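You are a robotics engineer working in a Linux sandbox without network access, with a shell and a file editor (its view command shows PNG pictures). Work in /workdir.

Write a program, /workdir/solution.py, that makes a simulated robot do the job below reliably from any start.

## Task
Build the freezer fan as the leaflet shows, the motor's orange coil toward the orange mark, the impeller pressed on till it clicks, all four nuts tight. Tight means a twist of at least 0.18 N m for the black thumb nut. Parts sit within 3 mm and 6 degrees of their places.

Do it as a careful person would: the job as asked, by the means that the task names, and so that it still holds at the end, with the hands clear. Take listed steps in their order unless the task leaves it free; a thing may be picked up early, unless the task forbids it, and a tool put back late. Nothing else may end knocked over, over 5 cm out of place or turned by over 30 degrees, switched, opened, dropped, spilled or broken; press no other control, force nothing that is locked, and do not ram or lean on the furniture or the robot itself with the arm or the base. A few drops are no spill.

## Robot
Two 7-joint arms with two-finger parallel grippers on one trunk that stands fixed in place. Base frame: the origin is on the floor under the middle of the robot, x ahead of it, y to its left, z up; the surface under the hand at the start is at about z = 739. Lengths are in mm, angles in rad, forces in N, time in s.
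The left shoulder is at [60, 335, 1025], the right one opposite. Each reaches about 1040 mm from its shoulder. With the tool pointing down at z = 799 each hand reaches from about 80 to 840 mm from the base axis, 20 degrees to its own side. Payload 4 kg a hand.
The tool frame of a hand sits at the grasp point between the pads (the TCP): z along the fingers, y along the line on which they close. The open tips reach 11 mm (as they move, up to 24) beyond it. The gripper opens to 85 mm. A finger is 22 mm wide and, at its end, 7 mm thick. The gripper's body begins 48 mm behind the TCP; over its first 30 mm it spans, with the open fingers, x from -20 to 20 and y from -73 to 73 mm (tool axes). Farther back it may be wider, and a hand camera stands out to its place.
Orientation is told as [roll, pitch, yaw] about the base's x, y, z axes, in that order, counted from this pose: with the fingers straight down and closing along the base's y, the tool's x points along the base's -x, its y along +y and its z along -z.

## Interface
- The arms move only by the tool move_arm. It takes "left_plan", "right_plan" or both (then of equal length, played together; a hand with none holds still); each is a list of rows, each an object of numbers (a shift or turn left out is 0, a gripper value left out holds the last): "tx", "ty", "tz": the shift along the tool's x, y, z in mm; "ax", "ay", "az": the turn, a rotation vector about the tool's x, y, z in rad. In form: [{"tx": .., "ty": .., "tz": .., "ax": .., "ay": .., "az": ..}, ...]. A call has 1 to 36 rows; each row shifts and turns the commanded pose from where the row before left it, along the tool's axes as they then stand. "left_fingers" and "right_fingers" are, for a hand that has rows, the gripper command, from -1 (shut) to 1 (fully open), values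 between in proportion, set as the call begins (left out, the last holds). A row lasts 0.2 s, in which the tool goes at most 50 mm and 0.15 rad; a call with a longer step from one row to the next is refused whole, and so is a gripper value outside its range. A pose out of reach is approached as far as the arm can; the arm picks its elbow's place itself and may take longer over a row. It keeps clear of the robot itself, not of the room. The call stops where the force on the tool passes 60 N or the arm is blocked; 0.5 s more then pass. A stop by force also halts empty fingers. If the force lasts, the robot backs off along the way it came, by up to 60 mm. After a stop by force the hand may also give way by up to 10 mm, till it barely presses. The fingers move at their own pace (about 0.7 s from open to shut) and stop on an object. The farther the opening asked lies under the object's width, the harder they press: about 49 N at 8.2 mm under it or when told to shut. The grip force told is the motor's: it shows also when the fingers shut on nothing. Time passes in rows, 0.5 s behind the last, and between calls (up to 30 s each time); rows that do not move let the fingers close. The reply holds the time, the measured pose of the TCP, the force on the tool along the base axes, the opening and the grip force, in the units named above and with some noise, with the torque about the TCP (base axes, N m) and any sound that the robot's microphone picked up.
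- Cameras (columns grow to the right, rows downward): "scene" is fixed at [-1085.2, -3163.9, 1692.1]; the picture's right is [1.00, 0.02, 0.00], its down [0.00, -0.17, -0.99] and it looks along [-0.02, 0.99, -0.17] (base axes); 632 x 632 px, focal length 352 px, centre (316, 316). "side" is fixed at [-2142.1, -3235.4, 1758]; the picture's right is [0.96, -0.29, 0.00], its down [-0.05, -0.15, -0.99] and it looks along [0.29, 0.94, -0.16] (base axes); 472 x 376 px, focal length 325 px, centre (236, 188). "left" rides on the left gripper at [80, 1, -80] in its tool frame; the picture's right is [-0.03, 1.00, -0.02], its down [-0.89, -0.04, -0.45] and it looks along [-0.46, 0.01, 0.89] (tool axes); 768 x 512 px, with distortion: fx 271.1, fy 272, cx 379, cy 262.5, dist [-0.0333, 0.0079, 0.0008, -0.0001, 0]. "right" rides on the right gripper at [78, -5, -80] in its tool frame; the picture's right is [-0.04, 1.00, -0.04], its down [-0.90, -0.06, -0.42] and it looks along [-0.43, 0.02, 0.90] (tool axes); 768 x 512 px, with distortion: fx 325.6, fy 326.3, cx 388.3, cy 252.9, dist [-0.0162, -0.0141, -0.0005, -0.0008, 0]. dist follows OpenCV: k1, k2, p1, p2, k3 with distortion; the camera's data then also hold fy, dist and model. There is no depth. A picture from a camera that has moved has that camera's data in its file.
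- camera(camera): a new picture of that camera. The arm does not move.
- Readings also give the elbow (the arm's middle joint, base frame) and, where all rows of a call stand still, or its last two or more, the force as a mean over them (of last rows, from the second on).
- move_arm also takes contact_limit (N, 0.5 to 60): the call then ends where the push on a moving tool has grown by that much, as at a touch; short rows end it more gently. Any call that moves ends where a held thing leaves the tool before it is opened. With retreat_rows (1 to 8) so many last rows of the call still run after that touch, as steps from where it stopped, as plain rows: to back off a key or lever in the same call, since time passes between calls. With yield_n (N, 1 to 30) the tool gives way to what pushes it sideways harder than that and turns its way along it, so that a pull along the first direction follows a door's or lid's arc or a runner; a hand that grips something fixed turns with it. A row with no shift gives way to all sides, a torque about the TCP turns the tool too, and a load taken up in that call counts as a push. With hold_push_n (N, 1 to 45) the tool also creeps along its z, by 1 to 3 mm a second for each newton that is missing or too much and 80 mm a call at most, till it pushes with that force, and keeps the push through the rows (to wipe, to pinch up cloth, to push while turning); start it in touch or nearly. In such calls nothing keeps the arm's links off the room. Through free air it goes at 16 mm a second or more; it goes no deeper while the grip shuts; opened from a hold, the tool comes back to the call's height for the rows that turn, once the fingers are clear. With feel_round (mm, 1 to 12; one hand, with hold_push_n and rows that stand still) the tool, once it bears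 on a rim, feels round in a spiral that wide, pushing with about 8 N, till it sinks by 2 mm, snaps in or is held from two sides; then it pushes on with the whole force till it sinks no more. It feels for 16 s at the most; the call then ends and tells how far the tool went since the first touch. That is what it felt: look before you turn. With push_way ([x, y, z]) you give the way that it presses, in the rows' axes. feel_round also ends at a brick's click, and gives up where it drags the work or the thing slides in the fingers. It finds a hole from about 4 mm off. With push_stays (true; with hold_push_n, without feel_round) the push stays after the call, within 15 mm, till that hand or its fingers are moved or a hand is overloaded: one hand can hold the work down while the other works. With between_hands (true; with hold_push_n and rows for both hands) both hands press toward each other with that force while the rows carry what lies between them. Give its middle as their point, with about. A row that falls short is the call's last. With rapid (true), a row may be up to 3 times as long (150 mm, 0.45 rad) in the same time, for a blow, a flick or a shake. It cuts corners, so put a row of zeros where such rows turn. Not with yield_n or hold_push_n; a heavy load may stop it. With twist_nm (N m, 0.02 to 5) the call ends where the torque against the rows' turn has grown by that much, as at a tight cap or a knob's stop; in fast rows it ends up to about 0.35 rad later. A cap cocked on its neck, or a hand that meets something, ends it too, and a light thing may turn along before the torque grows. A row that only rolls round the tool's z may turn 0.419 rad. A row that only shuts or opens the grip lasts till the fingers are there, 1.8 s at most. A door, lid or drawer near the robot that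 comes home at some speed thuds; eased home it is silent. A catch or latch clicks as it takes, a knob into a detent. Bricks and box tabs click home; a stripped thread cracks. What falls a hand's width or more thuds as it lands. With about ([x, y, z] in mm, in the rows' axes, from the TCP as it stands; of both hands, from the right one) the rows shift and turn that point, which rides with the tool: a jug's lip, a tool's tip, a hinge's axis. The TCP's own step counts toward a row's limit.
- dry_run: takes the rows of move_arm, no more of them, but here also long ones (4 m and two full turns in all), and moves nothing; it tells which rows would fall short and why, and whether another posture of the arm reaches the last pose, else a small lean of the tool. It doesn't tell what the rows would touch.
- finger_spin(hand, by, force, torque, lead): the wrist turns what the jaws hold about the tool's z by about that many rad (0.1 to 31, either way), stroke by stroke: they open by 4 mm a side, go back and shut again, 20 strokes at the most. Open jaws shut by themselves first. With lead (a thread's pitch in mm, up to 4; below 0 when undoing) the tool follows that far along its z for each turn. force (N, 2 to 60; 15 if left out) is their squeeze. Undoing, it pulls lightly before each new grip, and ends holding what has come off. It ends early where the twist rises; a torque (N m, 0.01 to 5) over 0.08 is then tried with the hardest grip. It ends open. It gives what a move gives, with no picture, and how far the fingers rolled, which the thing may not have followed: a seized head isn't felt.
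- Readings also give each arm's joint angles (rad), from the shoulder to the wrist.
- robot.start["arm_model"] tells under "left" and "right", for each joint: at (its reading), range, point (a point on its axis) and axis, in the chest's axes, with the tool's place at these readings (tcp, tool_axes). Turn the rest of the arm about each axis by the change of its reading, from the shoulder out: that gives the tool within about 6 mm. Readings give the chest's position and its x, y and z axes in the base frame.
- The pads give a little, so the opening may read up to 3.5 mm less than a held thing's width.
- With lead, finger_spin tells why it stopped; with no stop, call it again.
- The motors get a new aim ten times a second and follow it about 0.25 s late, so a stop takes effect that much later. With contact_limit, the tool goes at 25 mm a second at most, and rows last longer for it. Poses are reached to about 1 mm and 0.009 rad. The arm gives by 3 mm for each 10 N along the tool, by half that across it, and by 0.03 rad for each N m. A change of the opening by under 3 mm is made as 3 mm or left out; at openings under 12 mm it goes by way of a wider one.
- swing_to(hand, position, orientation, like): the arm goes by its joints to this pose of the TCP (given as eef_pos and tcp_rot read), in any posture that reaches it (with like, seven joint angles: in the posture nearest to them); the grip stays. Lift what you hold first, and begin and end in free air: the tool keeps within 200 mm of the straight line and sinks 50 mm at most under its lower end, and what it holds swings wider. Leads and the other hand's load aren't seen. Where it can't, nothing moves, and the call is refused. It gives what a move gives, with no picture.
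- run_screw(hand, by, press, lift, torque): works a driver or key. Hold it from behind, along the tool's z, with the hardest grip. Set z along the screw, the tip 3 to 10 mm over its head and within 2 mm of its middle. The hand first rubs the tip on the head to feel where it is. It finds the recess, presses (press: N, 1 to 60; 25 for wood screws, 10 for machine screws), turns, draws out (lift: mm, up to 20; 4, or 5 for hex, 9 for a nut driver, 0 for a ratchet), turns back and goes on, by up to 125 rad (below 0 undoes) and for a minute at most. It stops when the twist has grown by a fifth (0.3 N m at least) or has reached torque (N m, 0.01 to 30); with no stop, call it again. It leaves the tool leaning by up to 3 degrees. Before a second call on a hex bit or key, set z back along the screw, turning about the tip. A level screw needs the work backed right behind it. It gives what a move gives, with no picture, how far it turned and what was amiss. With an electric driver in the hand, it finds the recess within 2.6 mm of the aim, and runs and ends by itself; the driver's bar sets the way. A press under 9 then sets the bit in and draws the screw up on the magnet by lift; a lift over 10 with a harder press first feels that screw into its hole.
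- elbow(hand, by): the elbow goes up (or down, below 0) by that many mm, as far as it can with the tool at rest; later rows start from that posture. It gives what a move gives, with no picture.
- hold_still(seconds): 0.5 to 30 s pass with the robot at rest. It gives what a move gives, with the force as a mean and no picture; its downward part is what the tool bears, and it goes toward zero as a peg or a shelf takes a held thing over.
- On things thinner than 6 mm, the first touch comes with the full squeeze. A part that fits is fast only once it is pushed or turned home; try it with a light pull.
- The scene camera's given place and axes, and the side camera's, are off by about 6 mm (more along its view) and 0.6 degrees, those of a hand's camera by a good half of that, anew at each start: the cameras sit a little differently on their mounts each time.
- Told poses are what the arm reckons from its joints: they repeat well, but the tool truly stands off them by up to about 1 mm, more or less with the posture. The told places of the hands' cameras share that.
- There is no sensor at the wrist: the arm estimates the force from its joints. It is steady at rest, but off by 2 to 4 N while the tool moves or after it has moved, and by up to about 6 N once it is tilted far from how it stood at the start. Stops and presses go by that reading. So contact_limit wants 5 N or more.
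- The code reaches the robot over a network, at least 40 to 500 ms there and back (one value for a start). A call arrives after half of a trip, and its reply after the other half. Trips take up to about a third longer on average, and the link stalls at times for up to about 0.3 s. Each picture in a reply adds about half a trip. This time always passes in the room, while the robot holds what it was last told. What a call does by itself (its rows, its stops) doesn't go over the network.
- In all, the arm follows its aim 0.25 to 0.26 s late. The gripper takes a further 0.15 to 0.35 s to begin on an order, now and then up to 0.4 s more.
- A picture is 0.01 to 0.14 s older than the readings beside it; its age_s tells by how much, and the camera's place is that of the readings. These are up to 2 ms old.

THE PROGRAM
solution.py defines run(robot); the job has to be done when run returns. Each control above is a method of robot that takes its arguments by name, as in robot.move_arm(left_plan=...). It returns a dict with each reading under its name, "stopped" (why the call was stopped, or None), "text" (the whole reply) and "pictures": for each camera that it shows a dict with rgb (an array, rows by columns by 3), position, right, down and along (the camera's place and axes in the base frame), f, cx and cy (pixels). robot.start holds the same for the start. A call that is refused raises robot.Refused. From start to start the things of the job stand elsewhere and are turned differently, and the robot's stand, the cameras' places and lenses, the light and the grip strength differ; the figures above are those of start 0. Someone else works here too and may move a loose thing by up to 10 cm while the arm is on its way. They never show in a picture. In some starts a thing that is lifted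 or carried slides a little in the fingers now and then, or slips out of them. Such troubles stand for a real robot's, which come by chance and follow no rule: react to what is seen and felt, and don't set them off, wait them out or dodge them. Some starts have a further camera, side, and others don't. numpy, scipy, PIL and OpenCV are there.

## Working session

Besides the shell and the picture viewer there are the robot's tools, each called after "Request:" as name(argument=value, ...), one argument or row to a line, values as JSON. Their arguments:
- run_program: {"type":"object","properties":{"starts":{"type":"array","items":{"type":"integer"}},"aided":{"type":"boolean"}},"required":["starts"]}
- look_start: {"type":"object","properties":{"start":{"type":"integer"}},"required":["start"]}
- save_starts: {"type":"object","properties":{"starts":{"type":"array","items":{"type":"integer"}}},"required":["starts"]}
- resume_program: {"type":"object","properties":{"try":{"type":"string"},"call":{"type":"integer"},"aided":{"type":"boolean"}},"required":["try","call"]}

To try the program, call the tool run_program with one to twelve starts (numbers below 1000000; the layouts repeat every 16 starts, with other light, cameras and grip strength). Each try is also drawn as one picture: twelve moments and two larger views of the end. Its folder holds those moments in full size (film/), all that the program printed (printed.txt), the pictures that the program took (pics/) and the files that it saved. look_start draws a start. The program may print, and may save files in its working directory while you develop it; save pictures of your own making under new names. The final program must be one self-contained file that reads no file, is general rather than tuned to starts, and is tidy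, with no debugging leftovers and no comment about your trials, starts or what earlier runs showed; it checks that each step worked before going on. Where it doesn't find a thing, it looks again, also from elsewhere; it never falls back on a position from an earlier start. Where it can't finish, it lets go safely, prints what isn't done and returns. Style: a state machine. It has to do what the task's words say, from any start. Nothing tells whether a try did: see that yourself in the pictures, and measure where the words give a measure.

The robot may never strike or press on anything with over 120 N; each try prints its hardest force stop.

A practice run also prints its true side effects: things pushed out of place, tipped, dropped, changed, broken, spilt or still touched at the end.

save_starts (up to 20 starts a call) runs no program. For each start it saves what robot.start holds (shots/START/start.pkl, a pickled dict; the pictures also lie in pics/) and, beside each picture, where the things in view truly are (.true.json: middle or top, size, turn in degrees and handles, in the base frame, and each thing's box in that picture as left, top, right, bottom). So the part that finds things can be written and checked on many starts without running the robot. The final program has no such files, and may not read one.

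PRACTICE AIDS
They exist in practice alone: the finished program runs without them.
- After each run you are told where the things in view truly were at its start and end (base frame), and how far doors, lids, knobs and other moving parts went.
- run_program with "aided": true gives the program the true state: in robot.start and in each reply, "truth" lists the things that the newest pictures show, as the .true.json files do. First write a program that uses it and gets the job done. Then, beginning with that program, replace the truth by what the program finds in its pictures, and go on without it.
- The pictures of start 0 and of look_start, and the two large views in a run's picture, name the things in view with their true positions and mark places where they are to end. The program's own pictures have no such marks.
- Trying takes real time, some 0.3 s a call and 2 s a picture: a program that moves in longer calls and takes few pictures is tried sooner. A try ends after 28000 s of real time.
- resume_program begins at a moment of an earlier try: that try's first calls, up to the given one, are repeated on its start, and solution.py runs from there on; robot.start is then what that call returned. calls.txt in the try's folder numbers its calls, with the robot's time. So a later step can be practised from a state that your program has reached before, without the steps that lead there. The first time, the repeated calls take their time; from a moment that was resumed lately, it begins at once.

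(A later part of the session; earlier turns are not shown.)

Request:
run_program(
  starts=[320,321,322,324,325,328,330,331,334,335],
  aided=true,
)

```text
start 320: the program ran to its end; ended at 2696 s after 861 calls; force stops 0; side effects: none; picture: runs/025_start320/film.png
truly, at the start (base frame, mm): fan base plate middle [625.0, -153.0, 795.0], turned -139.0 degrees; motor cushion middle [501.0, 60.0, 755.0], turned -100.0 degrees; fan motor middle [501.0, 153.0, 780.0], turned -67.0 degrees; drip ring middle [690.0, -402.0, 753.0], turned 125.0 degrees; fan shroud middle [701.0, 56.0, 766.0], turned -176.0 degrees; fan guard middle [676.0, -545.0, 756.0], turned -169.0 degrees; fan spacer middle [564.0, 235.0, 772.0], turned -42.0 degrees; fan spacer middle [580.0, 131.0, 772.0], turned -92.0 degrees; fan spacer middle [746.0, 209.0, 772.0], turned 178.0 degrees; fan spacer middle [581.0, 163.0, 772.0], turned 97.0 degrees; fan impeller middle [495.0, -359.0, 762.0], turned -63.0 degrees; black thumb nut middle [485.0, -444.0, 755.0], turned -25.0 degrees; black thumb nut middle [502.0, 250.0, 755.0], turned -61.0 degrees; black thumb nut middle [652.0, -361.0, 755.0], turned 131.0 degrees; black thumb nut middle [366.0, -476.0, 755.0], turned -97.0 degrees; fan motor board middle [627.0, 121.0, 744.0], turned -100.0 degrees
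truly, at the end (base frame, mm): fan base plate middle [604.0, -129.0, 795.0], turned -159.0 degrees; motor cushion middle [605.0, -128.0, 753.0], turned -159.0 degrees; fan motor middle [601.0, -121.0, 782.0], turned -159.0 degrees; drip ring middle [604.0, -128.0, 792.0], turned 123.0 degrees; fan shroud middle [604.0, -129.0, 812.0], turned 111.0 degrees; fan guard middle [605.0, -129.0, 838.0], turned -159.0 degrees; fan spacer middle [570.0, -207.0, 770.0], turned -175.0 degrees; fan spacer middle [526.0, -94.0, 770.0], turned 135.0 degrees; fan spacer middle [682.0, -164.0, 770.0], turned 40.0 degrees; fan impeller middle [605.0, -129.0, 812.0], turned -53.0 degrees; black thumb nut middle [527.0, -94.0, 840.0], turned -93.0 degrees; black thumb nut middle [639.0, -52.0, 840.0], turned 158.0 degrees; black thumb nut middle [570.0, -206.0, 840.0], turned 44.0 degrees; black thumb nut middle [682.0, -164.0, 840.0], turned -161.0 degrees; cleaning cupboard first door middle [205.0, 477.0, 953.0], turned to 0.0 degrees (shut 0.0, open 95.0); fan guard board middle [550.0, -443.0, 744.0], turned -116.0 degrees
truly, parts that move: cleaning cupboard first door turns from 0 (shut) to 95 (open) degrees: 0 at the start, 0 to 0 on the way, 0 at the end
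base plate and 14 parts found
fan pulled within reach
cushion fitted
motor fitted
drip ring fitted
impeller fitted
impeller clicked
spacer fitted
spacer fitted
spacer fitted
spacer fitted
shroud fitted
bring: the right arm stopped on its way: stopped in row 7 (right hand): the held thing left the tool; the commanded pose is now the measured one
guard fitted
nut fitted
nut fitted
nut fitted
nut fitted
nut run down
nut run down
nut run down
nut run down
nut tightened with about 0.60 N m
nut tightened with about 0.59 N m
nut tightened with about 0.49 N m
nut tightened with about 0.54 N m
nut tightened with about 0.63 N m
nut tightened with about 0.80 N m
nut tightened with about 0.59 N m
nut tightened with about 0.62 N m
The fan is built.

start 321: the program ran to its end; ended at 2956 s after 862 calls; force stops 0; side effects: none; picture: runs/025_start321/film.png
truly, at the start (base frame, mm): fan base plate middle [643.0, -44.0, 786.0], turned -117.0 degrees; motor cushion middle [560.0, 314.0, 747.0], turned 125.0 degrees; fan motor middle [436.0, 205.0, 773.0], turned 106.0 degrees; drip ring middle [417.0, 364.0, 745.0], turned 111.0 degrees; fan shroud middle [648.0, 163.0, 758.0], turned 26.0 degrees; fan guard middle [663.0, -275.0, 748.0], turned 172.0 degrees; fan spacer middle [549.0, 160.0, 765.0], turned 37.0 degrees; fan spacer middle [775.0, 145.0, 755.0], turned 153.0 degrees; fan spacer middle [651.0, 269.0, 765.0], turned -134.0 degrees; fan spacer middle [506.0, 124.0, 765.0], turned -159.0 degrees; fan impeller middle [506.0, -239.0, 754.0], turned -154.0 degrees; black thumb nut middle [540.0, -361.0, 748.0], turned -160.0 degrees; black thumb nut middle [476.0, -450.0, 748.0], turned -177.0 degrees; black thumb nut middle [564.0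, -424.0, 748.0], turned 65.0 degrees; black thumb nut middle [648.0, -445.0, 748.0], turned 168.0 degrees; fan motor board middle [574.0, 246.0, 736.0], turned -84.0 degrees
truly, at the end (base frame, mm): fan base plate middle [561.0, -27.0, 786.0], turned -122.0 degrees; motor cushion middle [561.0, -27.0, 744.0], turned 58.0 degrees; fan motor middle [554.0, -22.0, 774.0], turned -123.0 degrees; drip ring middle [561.0, -27.0, 783.0], turned 55.0 degrees; fan shroud middle [562.0, -26.0, 804.0], turned -33.0 degrees; fan guard middle [561.0, -27.0, 829.0], turned 148.0 degrees; fan spacer middle [478.0, -45.0, 762.0], turned 2.0 degrees; fan spacer middle [644.0, -9.0, 762.0], turned 161.0 degrees; fan spacer middle [543.0, 56.0, 762.0], turned -152.0 degrees; fan spacer middle [580.0, -109.0, 762.0], turned 178.0 degrees; fan impeller middle [561.0, -27.0, 803.0], turned -140.0 degrees; black thumb nut middle [644.0, -8.0, 832.0], turned -110.0 degrees; black thumb nut middle [579.0, -109.0, 832.0], turned -123.0 degrees; black thumb nut middle [478.0, -45.0, 832.0], turned 115.0 degrees; black thumb nut middle [543.0, 56.0, 832.0], turned -142.0 degrees; cleaning cupboard first door middle [120.0, 516.0, 945.0], turned to 0.0 degrees (shut 0.0, open 95.0)
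truly, parts that move: cleaning cupboard first door turns from 0 (shut) to 95 (open) degrees: 0 at the start, 0 to 0 on the way, 0 at the end
base plate and 14 parts found
fan pulled within reach
cushion fitted
motor fitted
drip ring fitted
impeller fitted
impeller clicked
spacer fitted
spacer fitted
spacer fitted
spacer fitted
shroud fitted
pick: the guard is not under the hand
inspect: the guard is not where it was seen
guard fitted
nut fitted
nut fitted
nut fitted
nut fitted
nut run down
nut run down
nut run down
run_down: a nut is still loose, 2.5 mm over the guard
nut run down
nut tightened with about 0.55 N m
nut tightened with about 0.46 N m
nut tightened with about 0.62 N m
nut tightened with about 0.59 N m
nut tightened with about 0.63 N m
nut tightened with about 0.62 N m
nut tightened with about 0.68 N m
nut tightened with about 0.70 N m
The fan is built.

start 322: the program ran to its end; ended at 3188 s after 949 calls; force stops 0; side effects: none; picture: runs/025_start322/film.png
truly, at the start (base frame, mm): fan base plate middle [687.0, 88.0, 788.0], turned 8.0 degrees; motor cushion middle [482.0, 279.0, 749.0], turned -85.0 degrees; fan motor middle [532.0, 481.0, 774.0], turned -123.0 degrees; drip ring middle [579.0, 410.0, 747.0], turned -33.0 degrees; fan shroud middle [621.0, 263.0, 760.0], turned -27.0 degrees; fan guard middle [683.0, -150.0, 750.0], turned 161.0 degrees; fan spacer middle [586.0, 464.0, 766.0], turned -134.0 degrees; fan spacer middle [479.0, 486.0, 766.0], turned -176.0 degrees; fan spacer middle [718.0, 412.0, 766.0], turned 142.0 degrees; fan spacer middle [685.0, 469.0, 766.0], turned -80.0 degrees; fan impeller middle [541.0, -132.0, 756.0], turned -70.0 degrees; black thumb nut middle [635.0, -275.0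, 749.0], turned -35.0 degrees; black thumb nut middle [466.0, -286.0, 749.0], turned 172.0 degrees; black thumb nut middle [468.0, -201.0, 749.0], turned -7.0 degrees; black thumb nut middle [642.0, -340.0, 749.0], turned 6.0 degrees; fan motor board middle [578.0, 370.0, 738.0], turned -85.0 degrees
truly, at the end (base frame, mm): fan base plate middle [580.0, 68.0, 788.0], turned 4.0 degrees; motor cushion middle [581.0, 69.0, 747.0], turned 4.0 degrees; fan motor middle [582.0, 61.0, 776.0], turned 4.0 degrees; fan shroud middle [580.0, 68.0, 805.0], turned -86.0 degrees; fan guard middle [580.0, 69.0, 831.0], turned -176.0 degrees; fan spacer middle [524.0, 6.0, 764.0], turned -167.0 degrees; fan spacer middle [635.0, 132.0, 764.0], turned 175.0 degrees; fan spacer middle [643.0, 13.0, 764.0], turned 113.0 degrees; fan spacer middle [517.0, 123.0, 764.0], turned -123.0 degrees; fan impeller middle [581.0, 69.0, 805.0], turned -62.0 degrees; black thumb nut middle [644.0, 13.0, 833.0], turned -102.0 degrees; black thumb nut middle [635.0, 132.0, 833.0], turned -130.0 degrees; black thumb nut middle [517.0, 124.0, 833.0], turned -83.0 degrees; black thumb nut middle [525.0, 5.0, 833.0], turned -53.0 degrees; cleaning cupboard first door middle [153.0, 662.0, 947.0], turned to 0.0 degrees (shut 0.0, open 95.0); fan motor board middle [578.0, 370.0, 738.0], turned -85.0 degrees
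truly, parts that move: cleaning cupboard first door turns from 0 (shut) to 95 (open) degrees: 0 at the start, 0 to 0 on the way, 0 at the end
base plate and 14 parts found
fan pulled within reach
bring: the left arm stopped on its way: stopped in row 6 (left hand): the held thing left the tool; the commanded pose is now the measured one
cushion fitted
motor fitted
drip ring fitted
pick: the impeller is not under the hand
inspect: the impeller is not where it was seen
impeller fitted
impeller clicked
spacer fitted
spacer fitted
spacer fitted
spacer fitted
shroud fitted
guard fitted
nut fitted
nut fitted
nut fitted
nut fitted
nut run down
nut run down
nut run down
nut run down
nut tightened with about 0.51 N m
nut tightened with about 0.46 N m
nut tightened with about 0.41 N m
nut tightened with about 0.34 N m
nut tightened with about 0.51 N m
nut tightened with about 0.32 N m
nut tightened with about 0.36 N m
nut tightened with about 0.47 N m
The fan is built.

start 324: the program ran to its end; ended at 2710 s after 982 calls; force stops 0; side effects: none; picture: runs/025_start324/film.png
truly, at the start (base frame, mm): fan base plate middle [676.0, -96.0, 802.0], turned -100.0 degrees; motor cushion middle [542.0, 124.0, 764.0], turned -91.0 degrees; fan motor middle [579.0, 229.0, 789.0], turned 22.0 degrees; drip ring middle [579.0, 338.0, 762.0], turned 63.0 degrees; fan shroud middle [687.0, 119.0, 775.0], turned -68.0 degrees; fan guard middle [727.0, -280.0, 765.0], turned -116.0 degrees; fan spacer middle [503.0, 264.0, 781.0], turned -14.0 degrees; fan spacer middle [778.0, 254.0, 781.0], turned 122.0 degrees; fan spacer middle [836.0, 132.0, 757.0], turned 81.0 degrees; fan spacer middle [681.0, 271.0, 781.0], turned 129.0 degrees; fan impeller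 middle [552.0, -289.0, 771.0], turned 58.0 degrees; black thumb nut middle [548.0, -368.0, 764.0], turned -109.0 degrees; black thumb nut middle [509.0, -397.0, 764.0], turned -176.0 degrees; black thumb nut middle [649.0, -437.0, 764.0], turned -78.0 degrees; black thumb nut middle [752.0, -464.0, 764.0], turned 91.0 degrees; cleaning cupboard first door middle [223.0, 509.0, 962.0], turned to 0.0 degrees (shut 0.0, open 95.0)
truly, at the end (base frame, mm): fan base plate middle [576.0, -38.0, 802.0], turned -121.0 degrees; motor cushion middle [577.0, -38.0, 762.0], turned 59.0 degrees; fan motor middle [570.0, -34.0, 790.0], turned -121.0 degrees; fan shroud middle [576.0, -38.0, 819.0], turned -121.0 degrees; fan guard middle [577.0, -38.0, 844.0], turned -121.0 degrees; fan spacer middle [556.0, 41.0, 778.0], turned -54.0 degrees; fan spacer middle [497.0, -58.0, 778.0], turned 83.0 degrees; fan spacer middle [596.0, -118.0, 778.0], turned -103.0 degrees; fan spacer middle [656.0, -18.0, 778.0], turned 115.0 degrees; fan impeller middle [576.0, -38.0, 818.0], turned 62.0 degrees; black thumb nut middle [596.0, -117.0, 846.0], turned -78.0 degrees; black thumb nut middle [656.0, -18.0, 846.0], turned -130.0 degrees; black thumb nut middle [496.0, -58.0, 846.0], turned -25.0 degrees; black thumb nut middle [556.0, 42.0, 846.0], turned 142.0 degrees; cleaning cupboard first door middle [223.0, 509.0, 962.0], turned to 0.0 degrees (shut 0.0, open 95.0)
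truly, parts that move: cleaning cupboard first door turns from 0 (shut) to 95 (open) degrees: 0 at the start, 0 to 0 on the way, 0 at the end
base plate and 14 parts found
fan pulled within reach
cushion fitted
motor fitted
drip ring fitted
impeller fitted
impeller clicked
spacer fitted
spacer fitted
spacer fitted
spacer fitted
shroud fitted
guard fitted
bring: the right arm stopped on its way: stopped in row 13 (right hand): the held thing left the tool; the commanded pose is now the measured one
nut fitted
nut fitted
nut fitted
nut fitted
nut run down
nut run down
nut run down
nut run down
nut tightened with about 0.38 N m
nut tightened with about 0.34 N m
nut tightened with about 0.39 N m
nut tightened with about 0.36 N m
nut tightened with about 0.47 N m
nut tightened with about 0.46 N m
nut tightened with about 0.43 N m
nut tightened with about 0.29 N m
The fan is built.

start 325: the program ran to its end; ended at 2706 s after 950 calls; force stops 0; side effects: none; picture: runs/025_start325/film.png
truly, at the start (base frame, mm): fan base plate middle [577.0, 31.0, 784.0], turned 81.0 degrees; motor cushion middle [401.0, 258.0, 747.0], turned -96.0 degrees; fan motor middle [376.0, 389.0, 771.0], turned -143.0 degrees; drip ring middle [428.0, 425.0, 745.0], turned -101.0 degrees; fan shroud middle [520.0, 272.0, 757.0], turned 64.0 degrees; fan guard middle [608.0, -228.0, 748.0], turned 131.0 degrees; fan spacer middle [571.0, 371.0, 763.0], turned -113.0 degrees; fan spacer middle [646.0, 209.0, 763.0], turned -117.0 degrees; fan spacer middle [671.0, 365.0, 763.0], turned 129.0 degrees; fan spacer middle [473.0, 430.0, 763.0], turned -154.0 degrees; fan impeller middle [464.0, -162.0, 754.0], turned -43.0 degrees; black thumb nut middle [502.0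, -258.0, 747.0], turned 52.0 degrees; black thumb nut middle [364.0, -295.0, 747.0], turned -130.0 degrees; black thumb nut middle [610.0, -357.0, 747.0], turned 158.0 degrees; black thumb nut middle [410.0, -240.0, 747.0], turned -147.0 degrees; fan motor board middle [514.0, 328.0, 735.0], turned -96.0 degrees
truly, at the end (base frame, mm): fan base plate middle [573.0, 32.0, 784.0], turned 69.0 degrees; fan motor middle [580.0, 29.0, 772.0], turned 68.0 degrees; drip ring middle [573.0, 31.0, 781.0], turned -161.0 degrees; fan shroud middle [574.0, 32.0, 801.0], turned 69.0 degrees; fan guard middle [573.0, 32.0, 825.0], turned 158.0 degrees; fan spacer middle [605.0, -43.0, 760.0], turned -177.0 degrees; fan spacer middle [540.0, 107.0, 760.0], turned -165.0 degrees; fan spacer middle [648.0, 64.0, 760.0], turned 92.0 degrees; fan spacer middle [499.0, -1.0, 760.0], turned 172.0 degrees; fan impeller middle [573.0, 31.0, 800.0], turned -36.0 degrees; black thumb nut middle [647.0, 64.0, 827.0], turned -152.0 degrees; black thumb nut middle [605.0, -43.0, 827.0], turned -159.0 degrees; black thumb nut middle [540.0, 106.0, 827.0], turned -113.0 degrees; black thumb nut middle [498.0, 0.0, 827.0], turned -94.0 degrees; cleaning cupboard first door middle [85.0, 602.0, 945.0], turned to 0.0 degrees (shut 0.0, open 95.0); fan motor board middle [514.0, 328.0, 735.0], turned -96.0 degrees
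truly, parts that move: cleaning cupboard first door turns from 0 (shut) to 95 (open) degrees: 0 at the start, 0 to 0 on the way, 0 at the end
base plate and 14 parts found
cushion fitted
motor fitted
drip ring fitted
impeller fitted
impeller clicked
spacer fitted
spacer fitted
spacer fitted
spacer fitted
shroud fitted
guard fitted
nut fitted
inspect: the nut is not where it was seen
nut fitted
nut fitted
nut fitted
nut run down
nut run down
run_down: a nut is still loose, 2.1 mm over the guard
nut run down
nut run down
nut tightened with about 0.28 N m
nut tightened with about 0.33 N m
nut tightened with about 0.27 N m
nut tightened with about 0.36 N m
nut tightened with about 0.29 N m
nut tightened with about 0.35 N m
nut tightened with about 0.27 N m
nut tightened with about 0.38 N m
The fan is built.

start 328: the program ran to its end; ended at 2401 s after 830 calls; force stops 0; side effects: none; picture: runs/025_start328/film.png
truly, at the start (base frame, mm): fan base plate middle [722.0, -82.0, 785.0], turned -53.0 degrees; motor cushion middle [592.0, 139.0, 746.0], turned -91.0 degrees; fan motor middle [606.0, 214.0, 771.0], turned -119.0 degrees; drip ring middle [599.0, 342.0, 744.0], turned -31.0 degrees; fan shroud middle [728.0, 188.0, 757.0], turned 92.0 degrees; fan guard middle [708.0, -314.0, 747.0], turned 163.0 degrees; fan spacer middle [854.0, 196.0, 763.0], turned 118.0 degrees; fan spacer middle [676.0, 317.0, 763.0], turned 38.0 degrees; fan spacer middle [826.0, 291.0, 763.0], turned 27.0 degrees; fan spacer middle [562.0, 278.0, 763.0], turned -89.0 degrees; fan impeller middle [575.0, -258.0, 753.0], turned -17.0 degrees; black thumb nut middle [522.0, -391.0, 747.0], turned 44.0 degrees; black thumb nut middle [512.0, -445.0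, 747.0], turned 147.0 degrees; black thumb nut middle [486.0, -374.0, 747.0], turned 38.0 degrees; black thumb nut middle [667.0, -459.0, 747.0], turned -120.0 degrees; fan guard board middle [644.0, -341.0, 735.0], turned -99.0 degrees
truly, at the end (base frame, mm): fan base plate middle [599.0, -71.0, 785.0], turned -76.0 degrees; motor cushion middle [599.0, -71.0, 744.0], turned -76.0 degrees; fan motor middle [592.0, -73.0, 773.0], turned -76.0 degrees; fan shroud middle [600.0, -71.0, 802.0], turned 104.0 degrees; fan guard middle [600.0, -71.0, 827.0], turned -166.0 degrees; fan spacer middle [642.0, 0.0, 761.0], turned -53.0 degrees; fan spacer middle [529.0, -28.0, 761.0], turned -67.0 degrees; fan spacer middle [670.0, -113.0, 761.0], turned 151.0 degrees; fan impeller middle [600.0, -71.0, 801.0], turned -24.0 degrees; black thumb nut middle [642.0, 0.0, 829.0], turned 22.0 degrees; black thumb nut middle [556.0, -142.0, 829.0], turned 125.0 degrees; black thumb nut middle [670.0, -113.0, 829.0], turned -22.0 degrees; black thumb nut middle [528.0, -28.0, 829.0], turned -126.0 degrees; cleaning cupboard first door middle [315.0, 558.0, 945.0], turned to 0.0 degrees (shut 0.0, open 95.0)
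truly, parts that move: cleaning cupboard first door turns from 0 (shut) to 95 (open) degrees: 0 at the start, 0 to 0 on the way, 0 at the end
base plate and 14 parts found
fan pulled within reach
cushion fitted
motor fitted
drip ring fitted
impeller fitted
impeller clicked
spacer fitted
spacer fitted
spacer fitted
spacer fitted
shroud fitted
guard fitted
nut fitted
nut fitted
nut fitted
nut fitted
nut run down
nut run down
nut run down
nut run down
nut tightened with about 0.58 N m
nut tightened with about 0.55 N m
nut tightened with about 0.57 N m
nut tightened with about 0.59 N m
nut tightened with about 0.85 N m
nut tightened with about 0.66 N m
nut tightened with about 0.86 N m
nut tightened with about 0.74 N m
The fan is built.

start 330: the program ran to its end; ended at 2779 s after 986 calls; force stops 0; side effects: none; picture: runs/025_start330/film.png
truly, at the start (base frame, mm): fan base plate middle [685.0, 70.0, 788.0], turned -164.0 degrees; motor cushion middle [495.0, 248.0, 750.0], turned -94.0 degrees; fan motor middle [564.0, 353.0, 775.0], turned -99.0 degrees; drip ring middle [714.0, 369.0, 748.0], turned 97.0 degrees; fan shroud middle [731.0, 273.0, 761.0], turned 180.0 degrees; fan guard middle [688.0, -222.0, 751.0], turned -88.0 degrees; fan spacer middle [672.0, 377.0, 767.0], turned -83.0 degrees; fan spacer middle [538.0, 287.0, 767.0], turned 152.0 degrees; fan spacer middle [476.0, 435.0, 767.0], turned -72.0 degrees; fan spacer middle [669.0, 420.0, 767.0], turned 41.0 degrees; fan impeller middle [547.0, -163.0, 757.0], turned 67.0 degrees; black thumb nut middle [609.0, -325.0, 751.0], turned -50.0 degrees; black thumb nut middle [516.0, -339.0, 751.0], turned 178.0 degrees; black thumb nut middle [592.0, -361.0,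 751.0], turned 73.0 degrees; black thumb nut middle [702.0, -348.0, 751.0], turned 30.0 degrees; fan motor board middle [607.0, 320.0, 740.0], turned -94.0 degrees
truly, at the end (base frame, mm): fan base plate middle [583.0, 24.0, 788.0], turned -163.0 degrees; motor cushion middle [584.0, 24.0, 748.0], turned -163.0 degrees; fan motor middle [582.0, 32.0, 777.0], turned -163.0 degrees; fan shroud middle [584.0, 23.0, 805.0], turned -163.0 degrees; fan guard middle [583.0, 24.0, 830.0], turned -73.0 degrees; fan spacer middle [545.0, -48.0, 765.0], turned 156.0 degrees; fan spacer middle [511.0, 62.0, 765.0], turned -118.0 degrees; fan spacer middle [622.0, 96.0, 765.0], turned -84.0 degrees; fan impeller middle [584.0, 25.0, 804.0], turned 80.0 degrees; black thumb nut middle [512.0, 62.0, 832.0], turned 20.0 degrees; black thumb nut middle [622.0, 95.0, 832.0], turned -76.0 degrees; black thumb nut middle [545.0, -48.0, 832.0], turned 141.0 degrees; cleaning cupboard first door middle [190.0, 640.0, 949.0], turned to 0.0 degrees (shut 0.0, open 95.0)
truly, parts that move: cleaning cupboard first door turns from 0 (shut) to 95 (open) degrees: 0 at the start, 0 to 0 on the way, 0 at the end
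base plate and 14 parts found
slide: the fan is still too far off
fan pulled within reach
cushion fitted
motor fitted
drip ring fitted
impeller fitted
impeller clicked
spacer fitted
spacer fitted
spacer fitted
spacer fitted
shroud fitted
guard fitted
nut fitted
nut fitted
nut fitted
nut fitted
nut run down
run_down: a nut is still loose, 1.3 mm over the guard
nut run down
nut run down
nut run down
nut tightened with about 0.29 N m
nut tightened with about 0.28 N m
nut tightened with about 0.27 N m
nut tightened with about 0.27 N m
nut tightened with about 0.27 N m
nut tightened with about 0.27 N m
nut tightened with about 0.27 N m
nut tightened with about 0.28 N m
The fan is built.

start 331: the program ran to its end; ended at 2735 s after 824 calls; force stops 0; side effects: none; picture: runs/025_start331/film.png
truly, at the start (base frame, mm): fan base plate middle [729.0, 92.0, 790.0], turned -1.0 degrees; motor cushion middle [528.0, 288.0, 752.0], turned -88.0 degrees; fan motor middle [515.0, 367.0, 778.0], turned 165.0 degrees; drip ring middle [639.0, 419.0, 750.0], turned 84.0 degrees; fan shroud middle [731.0, 310.0, 763.0], turned 136.0 degrees; fan guard middle [785.0, -137.0, 753.0], turned 28.0 degrees; fan spacer middle [564.0, 378.0, 770.0], turned 167.0 degrees; fan spacer middle [593.0, 475.0, 770.0], turned 178.0 degrees; fan spacer middle [687.0, 481.0, 770.0], turned -23.0 degrees; fan spacer middle [744.0, 441.0, 770.0], turned -10.0 degrees; fan impeller middle [595.0, -131.0, 760.0], turned -70.0 degrees; black thumb nut middle [563.0, -219.0, 753.0], turned 56.0 degrees; black thumb nut middle [538.0, -281.0, 753.0], turned -97.0 degrees; black thumb nut middle [708.0, -291.0, 753.0], turned -142.0 degrees; black thumb nut middle [787.0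, -279.0, 753.0], turned -48.0 degrees; fan motor board middle [630.0, 372.0, 741.0], turned -88.0 degrees
truly, at the end (base frame, mm): fan base plate middle [588.0, 54.0, 790.0], turned -21.0 degrees; fan motor middle [587.0, 47.0, 778.0], turned -21.0 degrees; fan shroud middle [589.0, 54.0, 808.0], turned 69.0 degrees; fan guard middle [589.0, 54.0, 833.0], turned 69.0 degrees; fan spacer middle [622.0, -22.0, 766.0], turned 106.0 degrees; fan spacer middle [665.0, 88.0, 766.0], turned 136.0 degrees; fan spacer middle [512.0, 21.0, 766.0], turned -49.0 degrees; fan impeller middle [590.0, 54.0, 807.0], turned -72.0 degrees; black thumb nut middle [512.0, 21.0, 835.0], turned 135.0 degrees; black thumb nut middle [665.0, 88.0, 835.0], turned 102.0 degrees; black thumb nut middle [555.0, 131.0, 835.0], turned -11.0 degrees; black thumb nut middle [622.0, -22.0, 835.0], turned 63.0 degrees; cleaning cupboard first door middle [211.0, 650.0, 950.0], turned to 0.0 degrees (shut 0.0, open 95.0)
truly, parts that move: cleaning cupboard first door turns from 0 (shut) to 95 (open) degrees: 0 at the start, 0 to 0 on the way, 0 at the end
base plate and 14 parts found
fan pulled within reach
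cushion fitted
motor fitted
drip ring fitted
impeller fitted
impeller clicked
spacer fitted
spacer fitted
spacer fitted
spacer fitted
shroud fitted
guard fitted
nut fitted
nut fitted
nut fitted
nut fitted
nut run down
nut run down
nut run down
nut run down
nut tightened with about 0.58 N m
nut tightened with about 0.55 N m
nut tightened with about 0.46 N m
nut tightened with about 0.50 N m
nut tightened with about 0.51 N m
nut tightened with about 0.65 N m
nut tightened with about 0.81 N m
nut tightened with about 0.53 N m
The fan is built.

start 334: the program ran to its end; ended at 2342 s after 841 calls; force stops 0; side effects: none; picture: runs/025_start334/film.png
truly, at the start (base frame, mm): fan base plate middle [707.0, -83.0, 795.0], turned -130.0 degrees; motor cushion middle [504.0, 144.0, 755.0], turned -93.0 degrees; fan motor middle [485.0, 219.0, 780.0], turned -7.0 degrees; drip ring middle [669.0, 274.0, 753.0], turned -44.0 degrees; fan shroud middle [713.0, 114.0, 766.0], turned 159.0 degrees; fan guard middle [611.0, -331.0, 756.0], turned 164.0 degrees; fan spacer middle [559.0, 259.0, 772.0], turned 139.0 degrees; fan spacer middle [596.0, 203.0, 772.0], turned 31.0 degrees; fan spacer middle [573.0, 342.0, 772.0], turned -37.0 degrees; fan spacer middle [742.0, 257.0, 772.0], turned 157.0 degrees; fan impeller middle [482.0, -244.0, 762.0], turned 10.0 degrees; black thumb nut middle [500.0, -334.0, 755.0], turned 42.0 degrees; black thumb nut middle [437.0, -321.0, 755.0], turned 99.0 degrees; black thumb nut middle [527.0, -433.0, 755.0], turned 43.0 degrees; black thumb nut middle [591.0, -482.0, 755.0], turned 123.0 degrees; fan motor board middle [611.0, 222.0, 744.0], turned -93.0 degrees
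truly, at the end (base frame, mm): fan base plate middle [601.0, -91.0, 795.0], turned -145.0 degrees; motor cushion middle [602.0, -91.0, 753.0], turned 35.0 degrees; fan motor middle [597.0, -85.0, 783.0], turned -145.0 degrees; drip ring middle [602.0, -92.0, 792.0], turned -94.0 degrees; fan shroud middle [602.0, -91.0, 813.0], turned 125.0 degrees; fan guard middle [602.0, -91.0, 839.0], turned -145.0 degrees; fan spacer middle [586.0, -176.0, 770.0], turned 114.0 degrees; fan spacer middle [616.0, -7.0, 770.0], turned -2.0 degrees; fan spacer middle [685.0, -106.0, 770.0], turned -170.0 degrees; fan spacer middle [517.0, -76.0, 770.0], turned 103.0 degrees; fan impeller middle [602.0, -91.0, 812.0], turned 17.0 degrees; black thumb nut middle [517.0, -76.0, 841.0], turned -54.0 degrees; black thumb nut middle [586.0, -175.0, 841.0], turned 14.0 degrees; black thumb nut middle [685.0, -106.0, 841.0], turned -48.0 degrees; black thumb nut middle [616.0, -7.0, 841.0], turned 28.0 degrees; cleaning cupboard first door middle [193.0, 534.0, 953.0], turned to 0.0 degrees (shut 0.0, open 95.0)
truly, parts that move: cleaning cupboard first door turns from 0 (shut) to 95 (open) degrees: 0 at the start, 0 to 0 on the way, 0 at the end
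base plate and 14 parts found
fan pulled within reach
cushion fitted
motor fitted
drip ring fitted
impeller fitted
impeller clicked
spacer fitted
spacer fitted
spacer fitted
spacer fitted
shroud fitted
guard fitted
nut fitted
nut fitted
nut fitted
nut fitted
nut run down
nut run down
nut run down
nut run down
nut tightened with about 0.54 N m
nut tightened with about 0.58 N m
nut tightened with about 0.46 N m
nut tightened with about 0.48 N m
nut tightened with about 0.58 N m
nut tightened with about 0.51 N m
nut tightened with about 0.62 N m
nut tightened with about 0.61 N m
The fan is built.

start 335: the program ran to its end; ended at 2428 s after 802 calls; force stops 0; side effects: none; picture: runs/025_start335/film.png
truly, at the start (base frame, mm): fan base plate middle [584.0, 9.0, 797.0], turned 134.0 degrees; motor cushion middle [434.0, 348.0, 757.0], turned -161.0 degrees; fan motor middle [367.0, 334.0, 783.0], turned -160.0 degrees; drip ring middle [389.0, 430.0, 755.0], turned 22.0 degrees; fan shroud middle [633.0, 261.0, 768.0], turned -176.0 degrees; fan guard middle [620.0, -263.0, 758.0], turned 14.0 degrees; fan spacer middle [437.0, 257.0, 775.0], turned -129.0 degrees; fan spacer middle [472.0, 207.0, 775.0], turned -73.0 degrees; fan spacer middle [529.0, 370.0, 775.0], turned -2.0 degrees; fan spacer middle [446.0, 146.0, 750.0], turned 173.0 degrees; fan impeller middle [456.0, -255.0, 764.0], turned 68.0 degrees; black thumb nut middle [501.0, -425.0, 758.0], turned -113.0 degrees; black thumb nut middle [435.0, -366.0, 758.0], turned 61.0 degrees; black thumb nut middle [427.0, -394.0, 758.0], turned -62.0 degrees; black thumb nut middle [694.0, -381.0, 758.0], turned -159.0 degrees; fan motor board middle [494.0, 311.0, 745.0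], turned -91.0 degrees
truly, at the end (base frame, mm): fan base plate middle [571.0, 32.0, 797.0], turned 116.0 degrees; motor cushion middle [571.0, 32.0, 754.0], turned 116.0 degrees; fan motor middle [579.0, 35.0, 784.0], turned 116.0 degrees; fan shroud middle [571.0, 32.0, 815.0], turned -154.0 degrees; fan guard middle [571.0, 32.0, 841.0], turned 26.0 degrees; fan spacer middle [653.0, 4.0, 772.0], turned -157.0 degrees; fan spacer middle [600.0, 114.0, 772.0], turned -86.0 degrees; fan spacer middle [543.0, -50.0, 772.0], turned -56.0 degrees; fan spacer middle [489.0, 61.0, 772.0], turned -151.0 degrees; fan impeller middle [571.0, 32.0, 814.0], turned 58.0 degrees; black thumb nut middle [490.0, 61.0, 843.0], turned -42.0 degrees; black thumb nut middle [599.0, 114.0, 843.0], turned 66.0 degrees; black thumb nut middle [652.0, 4.0, 843.0], turned 21.0 degrees; cleaning cupboard first door middle [42.0, 562.0, 954.0], turned to 0.0 degrees (shut 0.0, open 95.0); fan motor board middle [494.0, 311.0, 745.0], turned -91.0 degrees; fan guard board middle [546.0, -300.0, 745.0], turned -70.0 degrees
truly, parts that move: cleaning cupboard first door turns from 0 (shut) to 95 (open) degrees: 0 at the start, 0 to 0 on the way, 0 at the end
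base plate and 14 parts found
cushion fitted
motor fitted
drip ring fitted
impeller fitted
impeller clicked
spacer fitted
spacer fitted
spacer fitted
spacer fitted
shroud fitted
guard fitted
nut fitted
nut fitted
nut fitted
nut fitted
nut run down
nut run down
nut run down
nut run down
nut tightened with about 0.58 N m
fan pulled within reach
nut tightened with about 0.46 N m
nut tightened with about 0.54 N m
nut tightened with about 0.55 N m
nut tightened with about 0.67 N m
nut tightened with about 0.75 N m
nut tightened with about 0.83 N m
nut tightened with about 0.57 N m
The fan is built.
```

```bash
cd /workdir && ls runs | tail -15 && grep -c "leant\|blocked" runs/025_*/log.txt; python dev/t_elbow.py '025*' 2>&1 | tail -30
```

```text
020_start266
021_start260
022_start270
023_start260
024_start260
025_start320
025_start321
025_start322
025_start324
025_start325
025_start328
025_start330
025_start331
025_start334
025_start335
runs/025_start320/log.txt:0
runs/025_start321/log.txt:0
runs/025_start322/log.txt:0
runs/025_start324/log.txt:0
runs/025_start325/log.txt:0
runs/025_start328/log.txt:0
runs/025_start330/log.txt:0
runs/025_start331/log.txt:0
runs/025_start334/log.txt:0
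runs/025_start335/log.txt:0
025_start320 [390. 450.] yaw 0 room [437. 440.] sw -0.65..0.64 err [-0.25 -0.07  0.18  0.53  0.61] elbow gap 69 (pic 2) wrist gap 146
025_start321 [307. 516.] yaw 8 room [368. 484.] sw -0.63..0.66 err [-0.12 -0.02  0.16  0.35  0.52] elbow gap 121 (pic 54) wrist gap 169
025_start322 [339. 657.] yaw 7 room [401. 598.] sw -0.39..0.77 err [-0.18  0.07  0.24  0.44  0.66] elbow gap 149 (pic 67) wrist gap 201
025_start324 [409. 496.] yaw 4 room [464. 440.] sw -0.71..0.88 err [-0.2  -0.01  0.18  0.5   0.62] elbow gap 108 (pic 2) wrist gap 188
025_start325 [272. 594.] yaw 6 room [335. 553.] sw -0.64..0.64 err [-0.27 -0.07  0.21  0.5   0.73] elbow gap 134 (pic 50) wrist gap 202
025_start328 [500. 527.] yaw -1 room [539. 448.] sw -0.81..0.96 err [-0.28 -0.15  0.22  0.5   0.95] elbow gap 142 (pic 107) wrist gap 192
025_start330 [376. 630.] yaw 5 room [434. 535.] sw -0.68..0.52 err [-0.23 -0.08  0.11  0.3   0.59] elbow gap 161 (pic 91) wrist gap 207
025_start331 [398. 654.] yaw -350 room [470. 592.] sw -0.37..0.64 err [-0.19  0.05  0.26  0.42  0.53] elbow gap 161 (pic 184) wrist gap 188
025_start334 [378. 515.] yaw 2 room [428. 445.] sw -0.75..1.01 err [-0.1  -0.01  0.14  0.56  0.81] elbow gap 128 (pic 100) wrist gap 200
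025_start335 [229. 566.] yaw -350 room [296. 529.] sw -0.46..1.05 err [-0.05  0.09  0.31  0.59  0.92] elbow gap 136 (pic 94) wrist gap 191
```

```bash
cd /workdir && cat dev/build.sh && wc -l src/*.py && ls runs/025_320* 
```

```text
#!/bin/bash
# usage: build.sh 'stop condition on j' limit_seconds
cd /workdir; (cat src/*.py dev/wrap.py; echo "STOP=lambda j: ${1:-False}"; echo "LIMIT=${2:-9000}") > solution.py; python -m py_compile solution.py && python -c "exec(open('/workdir/solution.py').read())" && rm -f log.txt && echo built
   125 src/a_geometry.py
   108 src/b_shapes.py
   130 src/c_view.py
   242 src/d_parts.py
    66 src/e1_stereo.py
    84 src/e2_fit.py
   107 src/e3_bench.py
   166 src/e4_find.py
   251 src/f_arm.py
   121 src/h_space.py
   137 src/i_grasp.py
   200 src/j_scene.py
   120 src/k_plans.py
   233 src/l_worker.py
   318 src/m_job.py
  2408 totalls: cannot access 'runs/025_320*': No such file or directory
```

```bash
cd /workdir && ls runs/025_start320 runs/025_start320/film | head -40; cat runs/025_start320/printed.txt | tail -20; cat src/*.py > solution.py; python -m py_compile solution.py; grep -n "open(\|import \|print(" solution.py
```

```text
runs/025_start320:
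calls.txt
film
film.png
log.txt
pics
printed.txt
solution.py
state.pkl

runs/025_start320/film:
00_0s.png
01_49s.png
02_98s.png
03_172s.png
04_331s.png
05_514s.png
06_839s.png
07_1057s.png
08_1303s.png
09_1717s.png
10_2208s.png
11_2696s.png
shroud fitted
bring: the right arm stopped on its way: stopped in row 7 (right hand): the held thing left the tool; the commanded pose is now the measured one
guard fitted
nut fitted
nut fitted
nut fitted
nut fitted
nut run down
nut run down
nut run down
nut run down
nut tightened with about 0.60 N m
nut tightened with about 0.59 N m
nut tightened with about 0.49 N m
nut tightened with about 0.54 N m
nut tightened with about 0.63 N m
nut tightened with about 0.80 N m
nut tightened with about 0.59 N m
nut tightened with about 0.62 N m
The fan is built.
7:import itertools
8:from collections import Counter, namedtuple
9:from dataclasses import dataclass, field, replace
10:from functools import cache, cached_property, lru_cache
12:import cv2
13:import numpy as np
14:from scipy import ndimage
15:from scipy.optimize import least_squares
16:from scipy.sparse.csgraph import dijkstra
17:from scipy.spatial.transform import Rotation
1558:def footprint(parts):
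1714:                taken = footprint([*self.loose, *(part for part in self.mistaken if part.model is model)])
1727:        clear = hull(self.bench.boards) & self.bench.top & ~footprint(self.others(part))
1789:    room = room_in(scene.bench.top & ~scene.bench.boards & ~footprint(scene.loose))
2120:        print(news)
2126:        print(news)
2147:        self.scene.take_stock(views, bench.top & ~footprint([plate]))
2347:        print("nut run down")
2404:        print(f"Not done: {summary}" if left else "The fan is built.")
```

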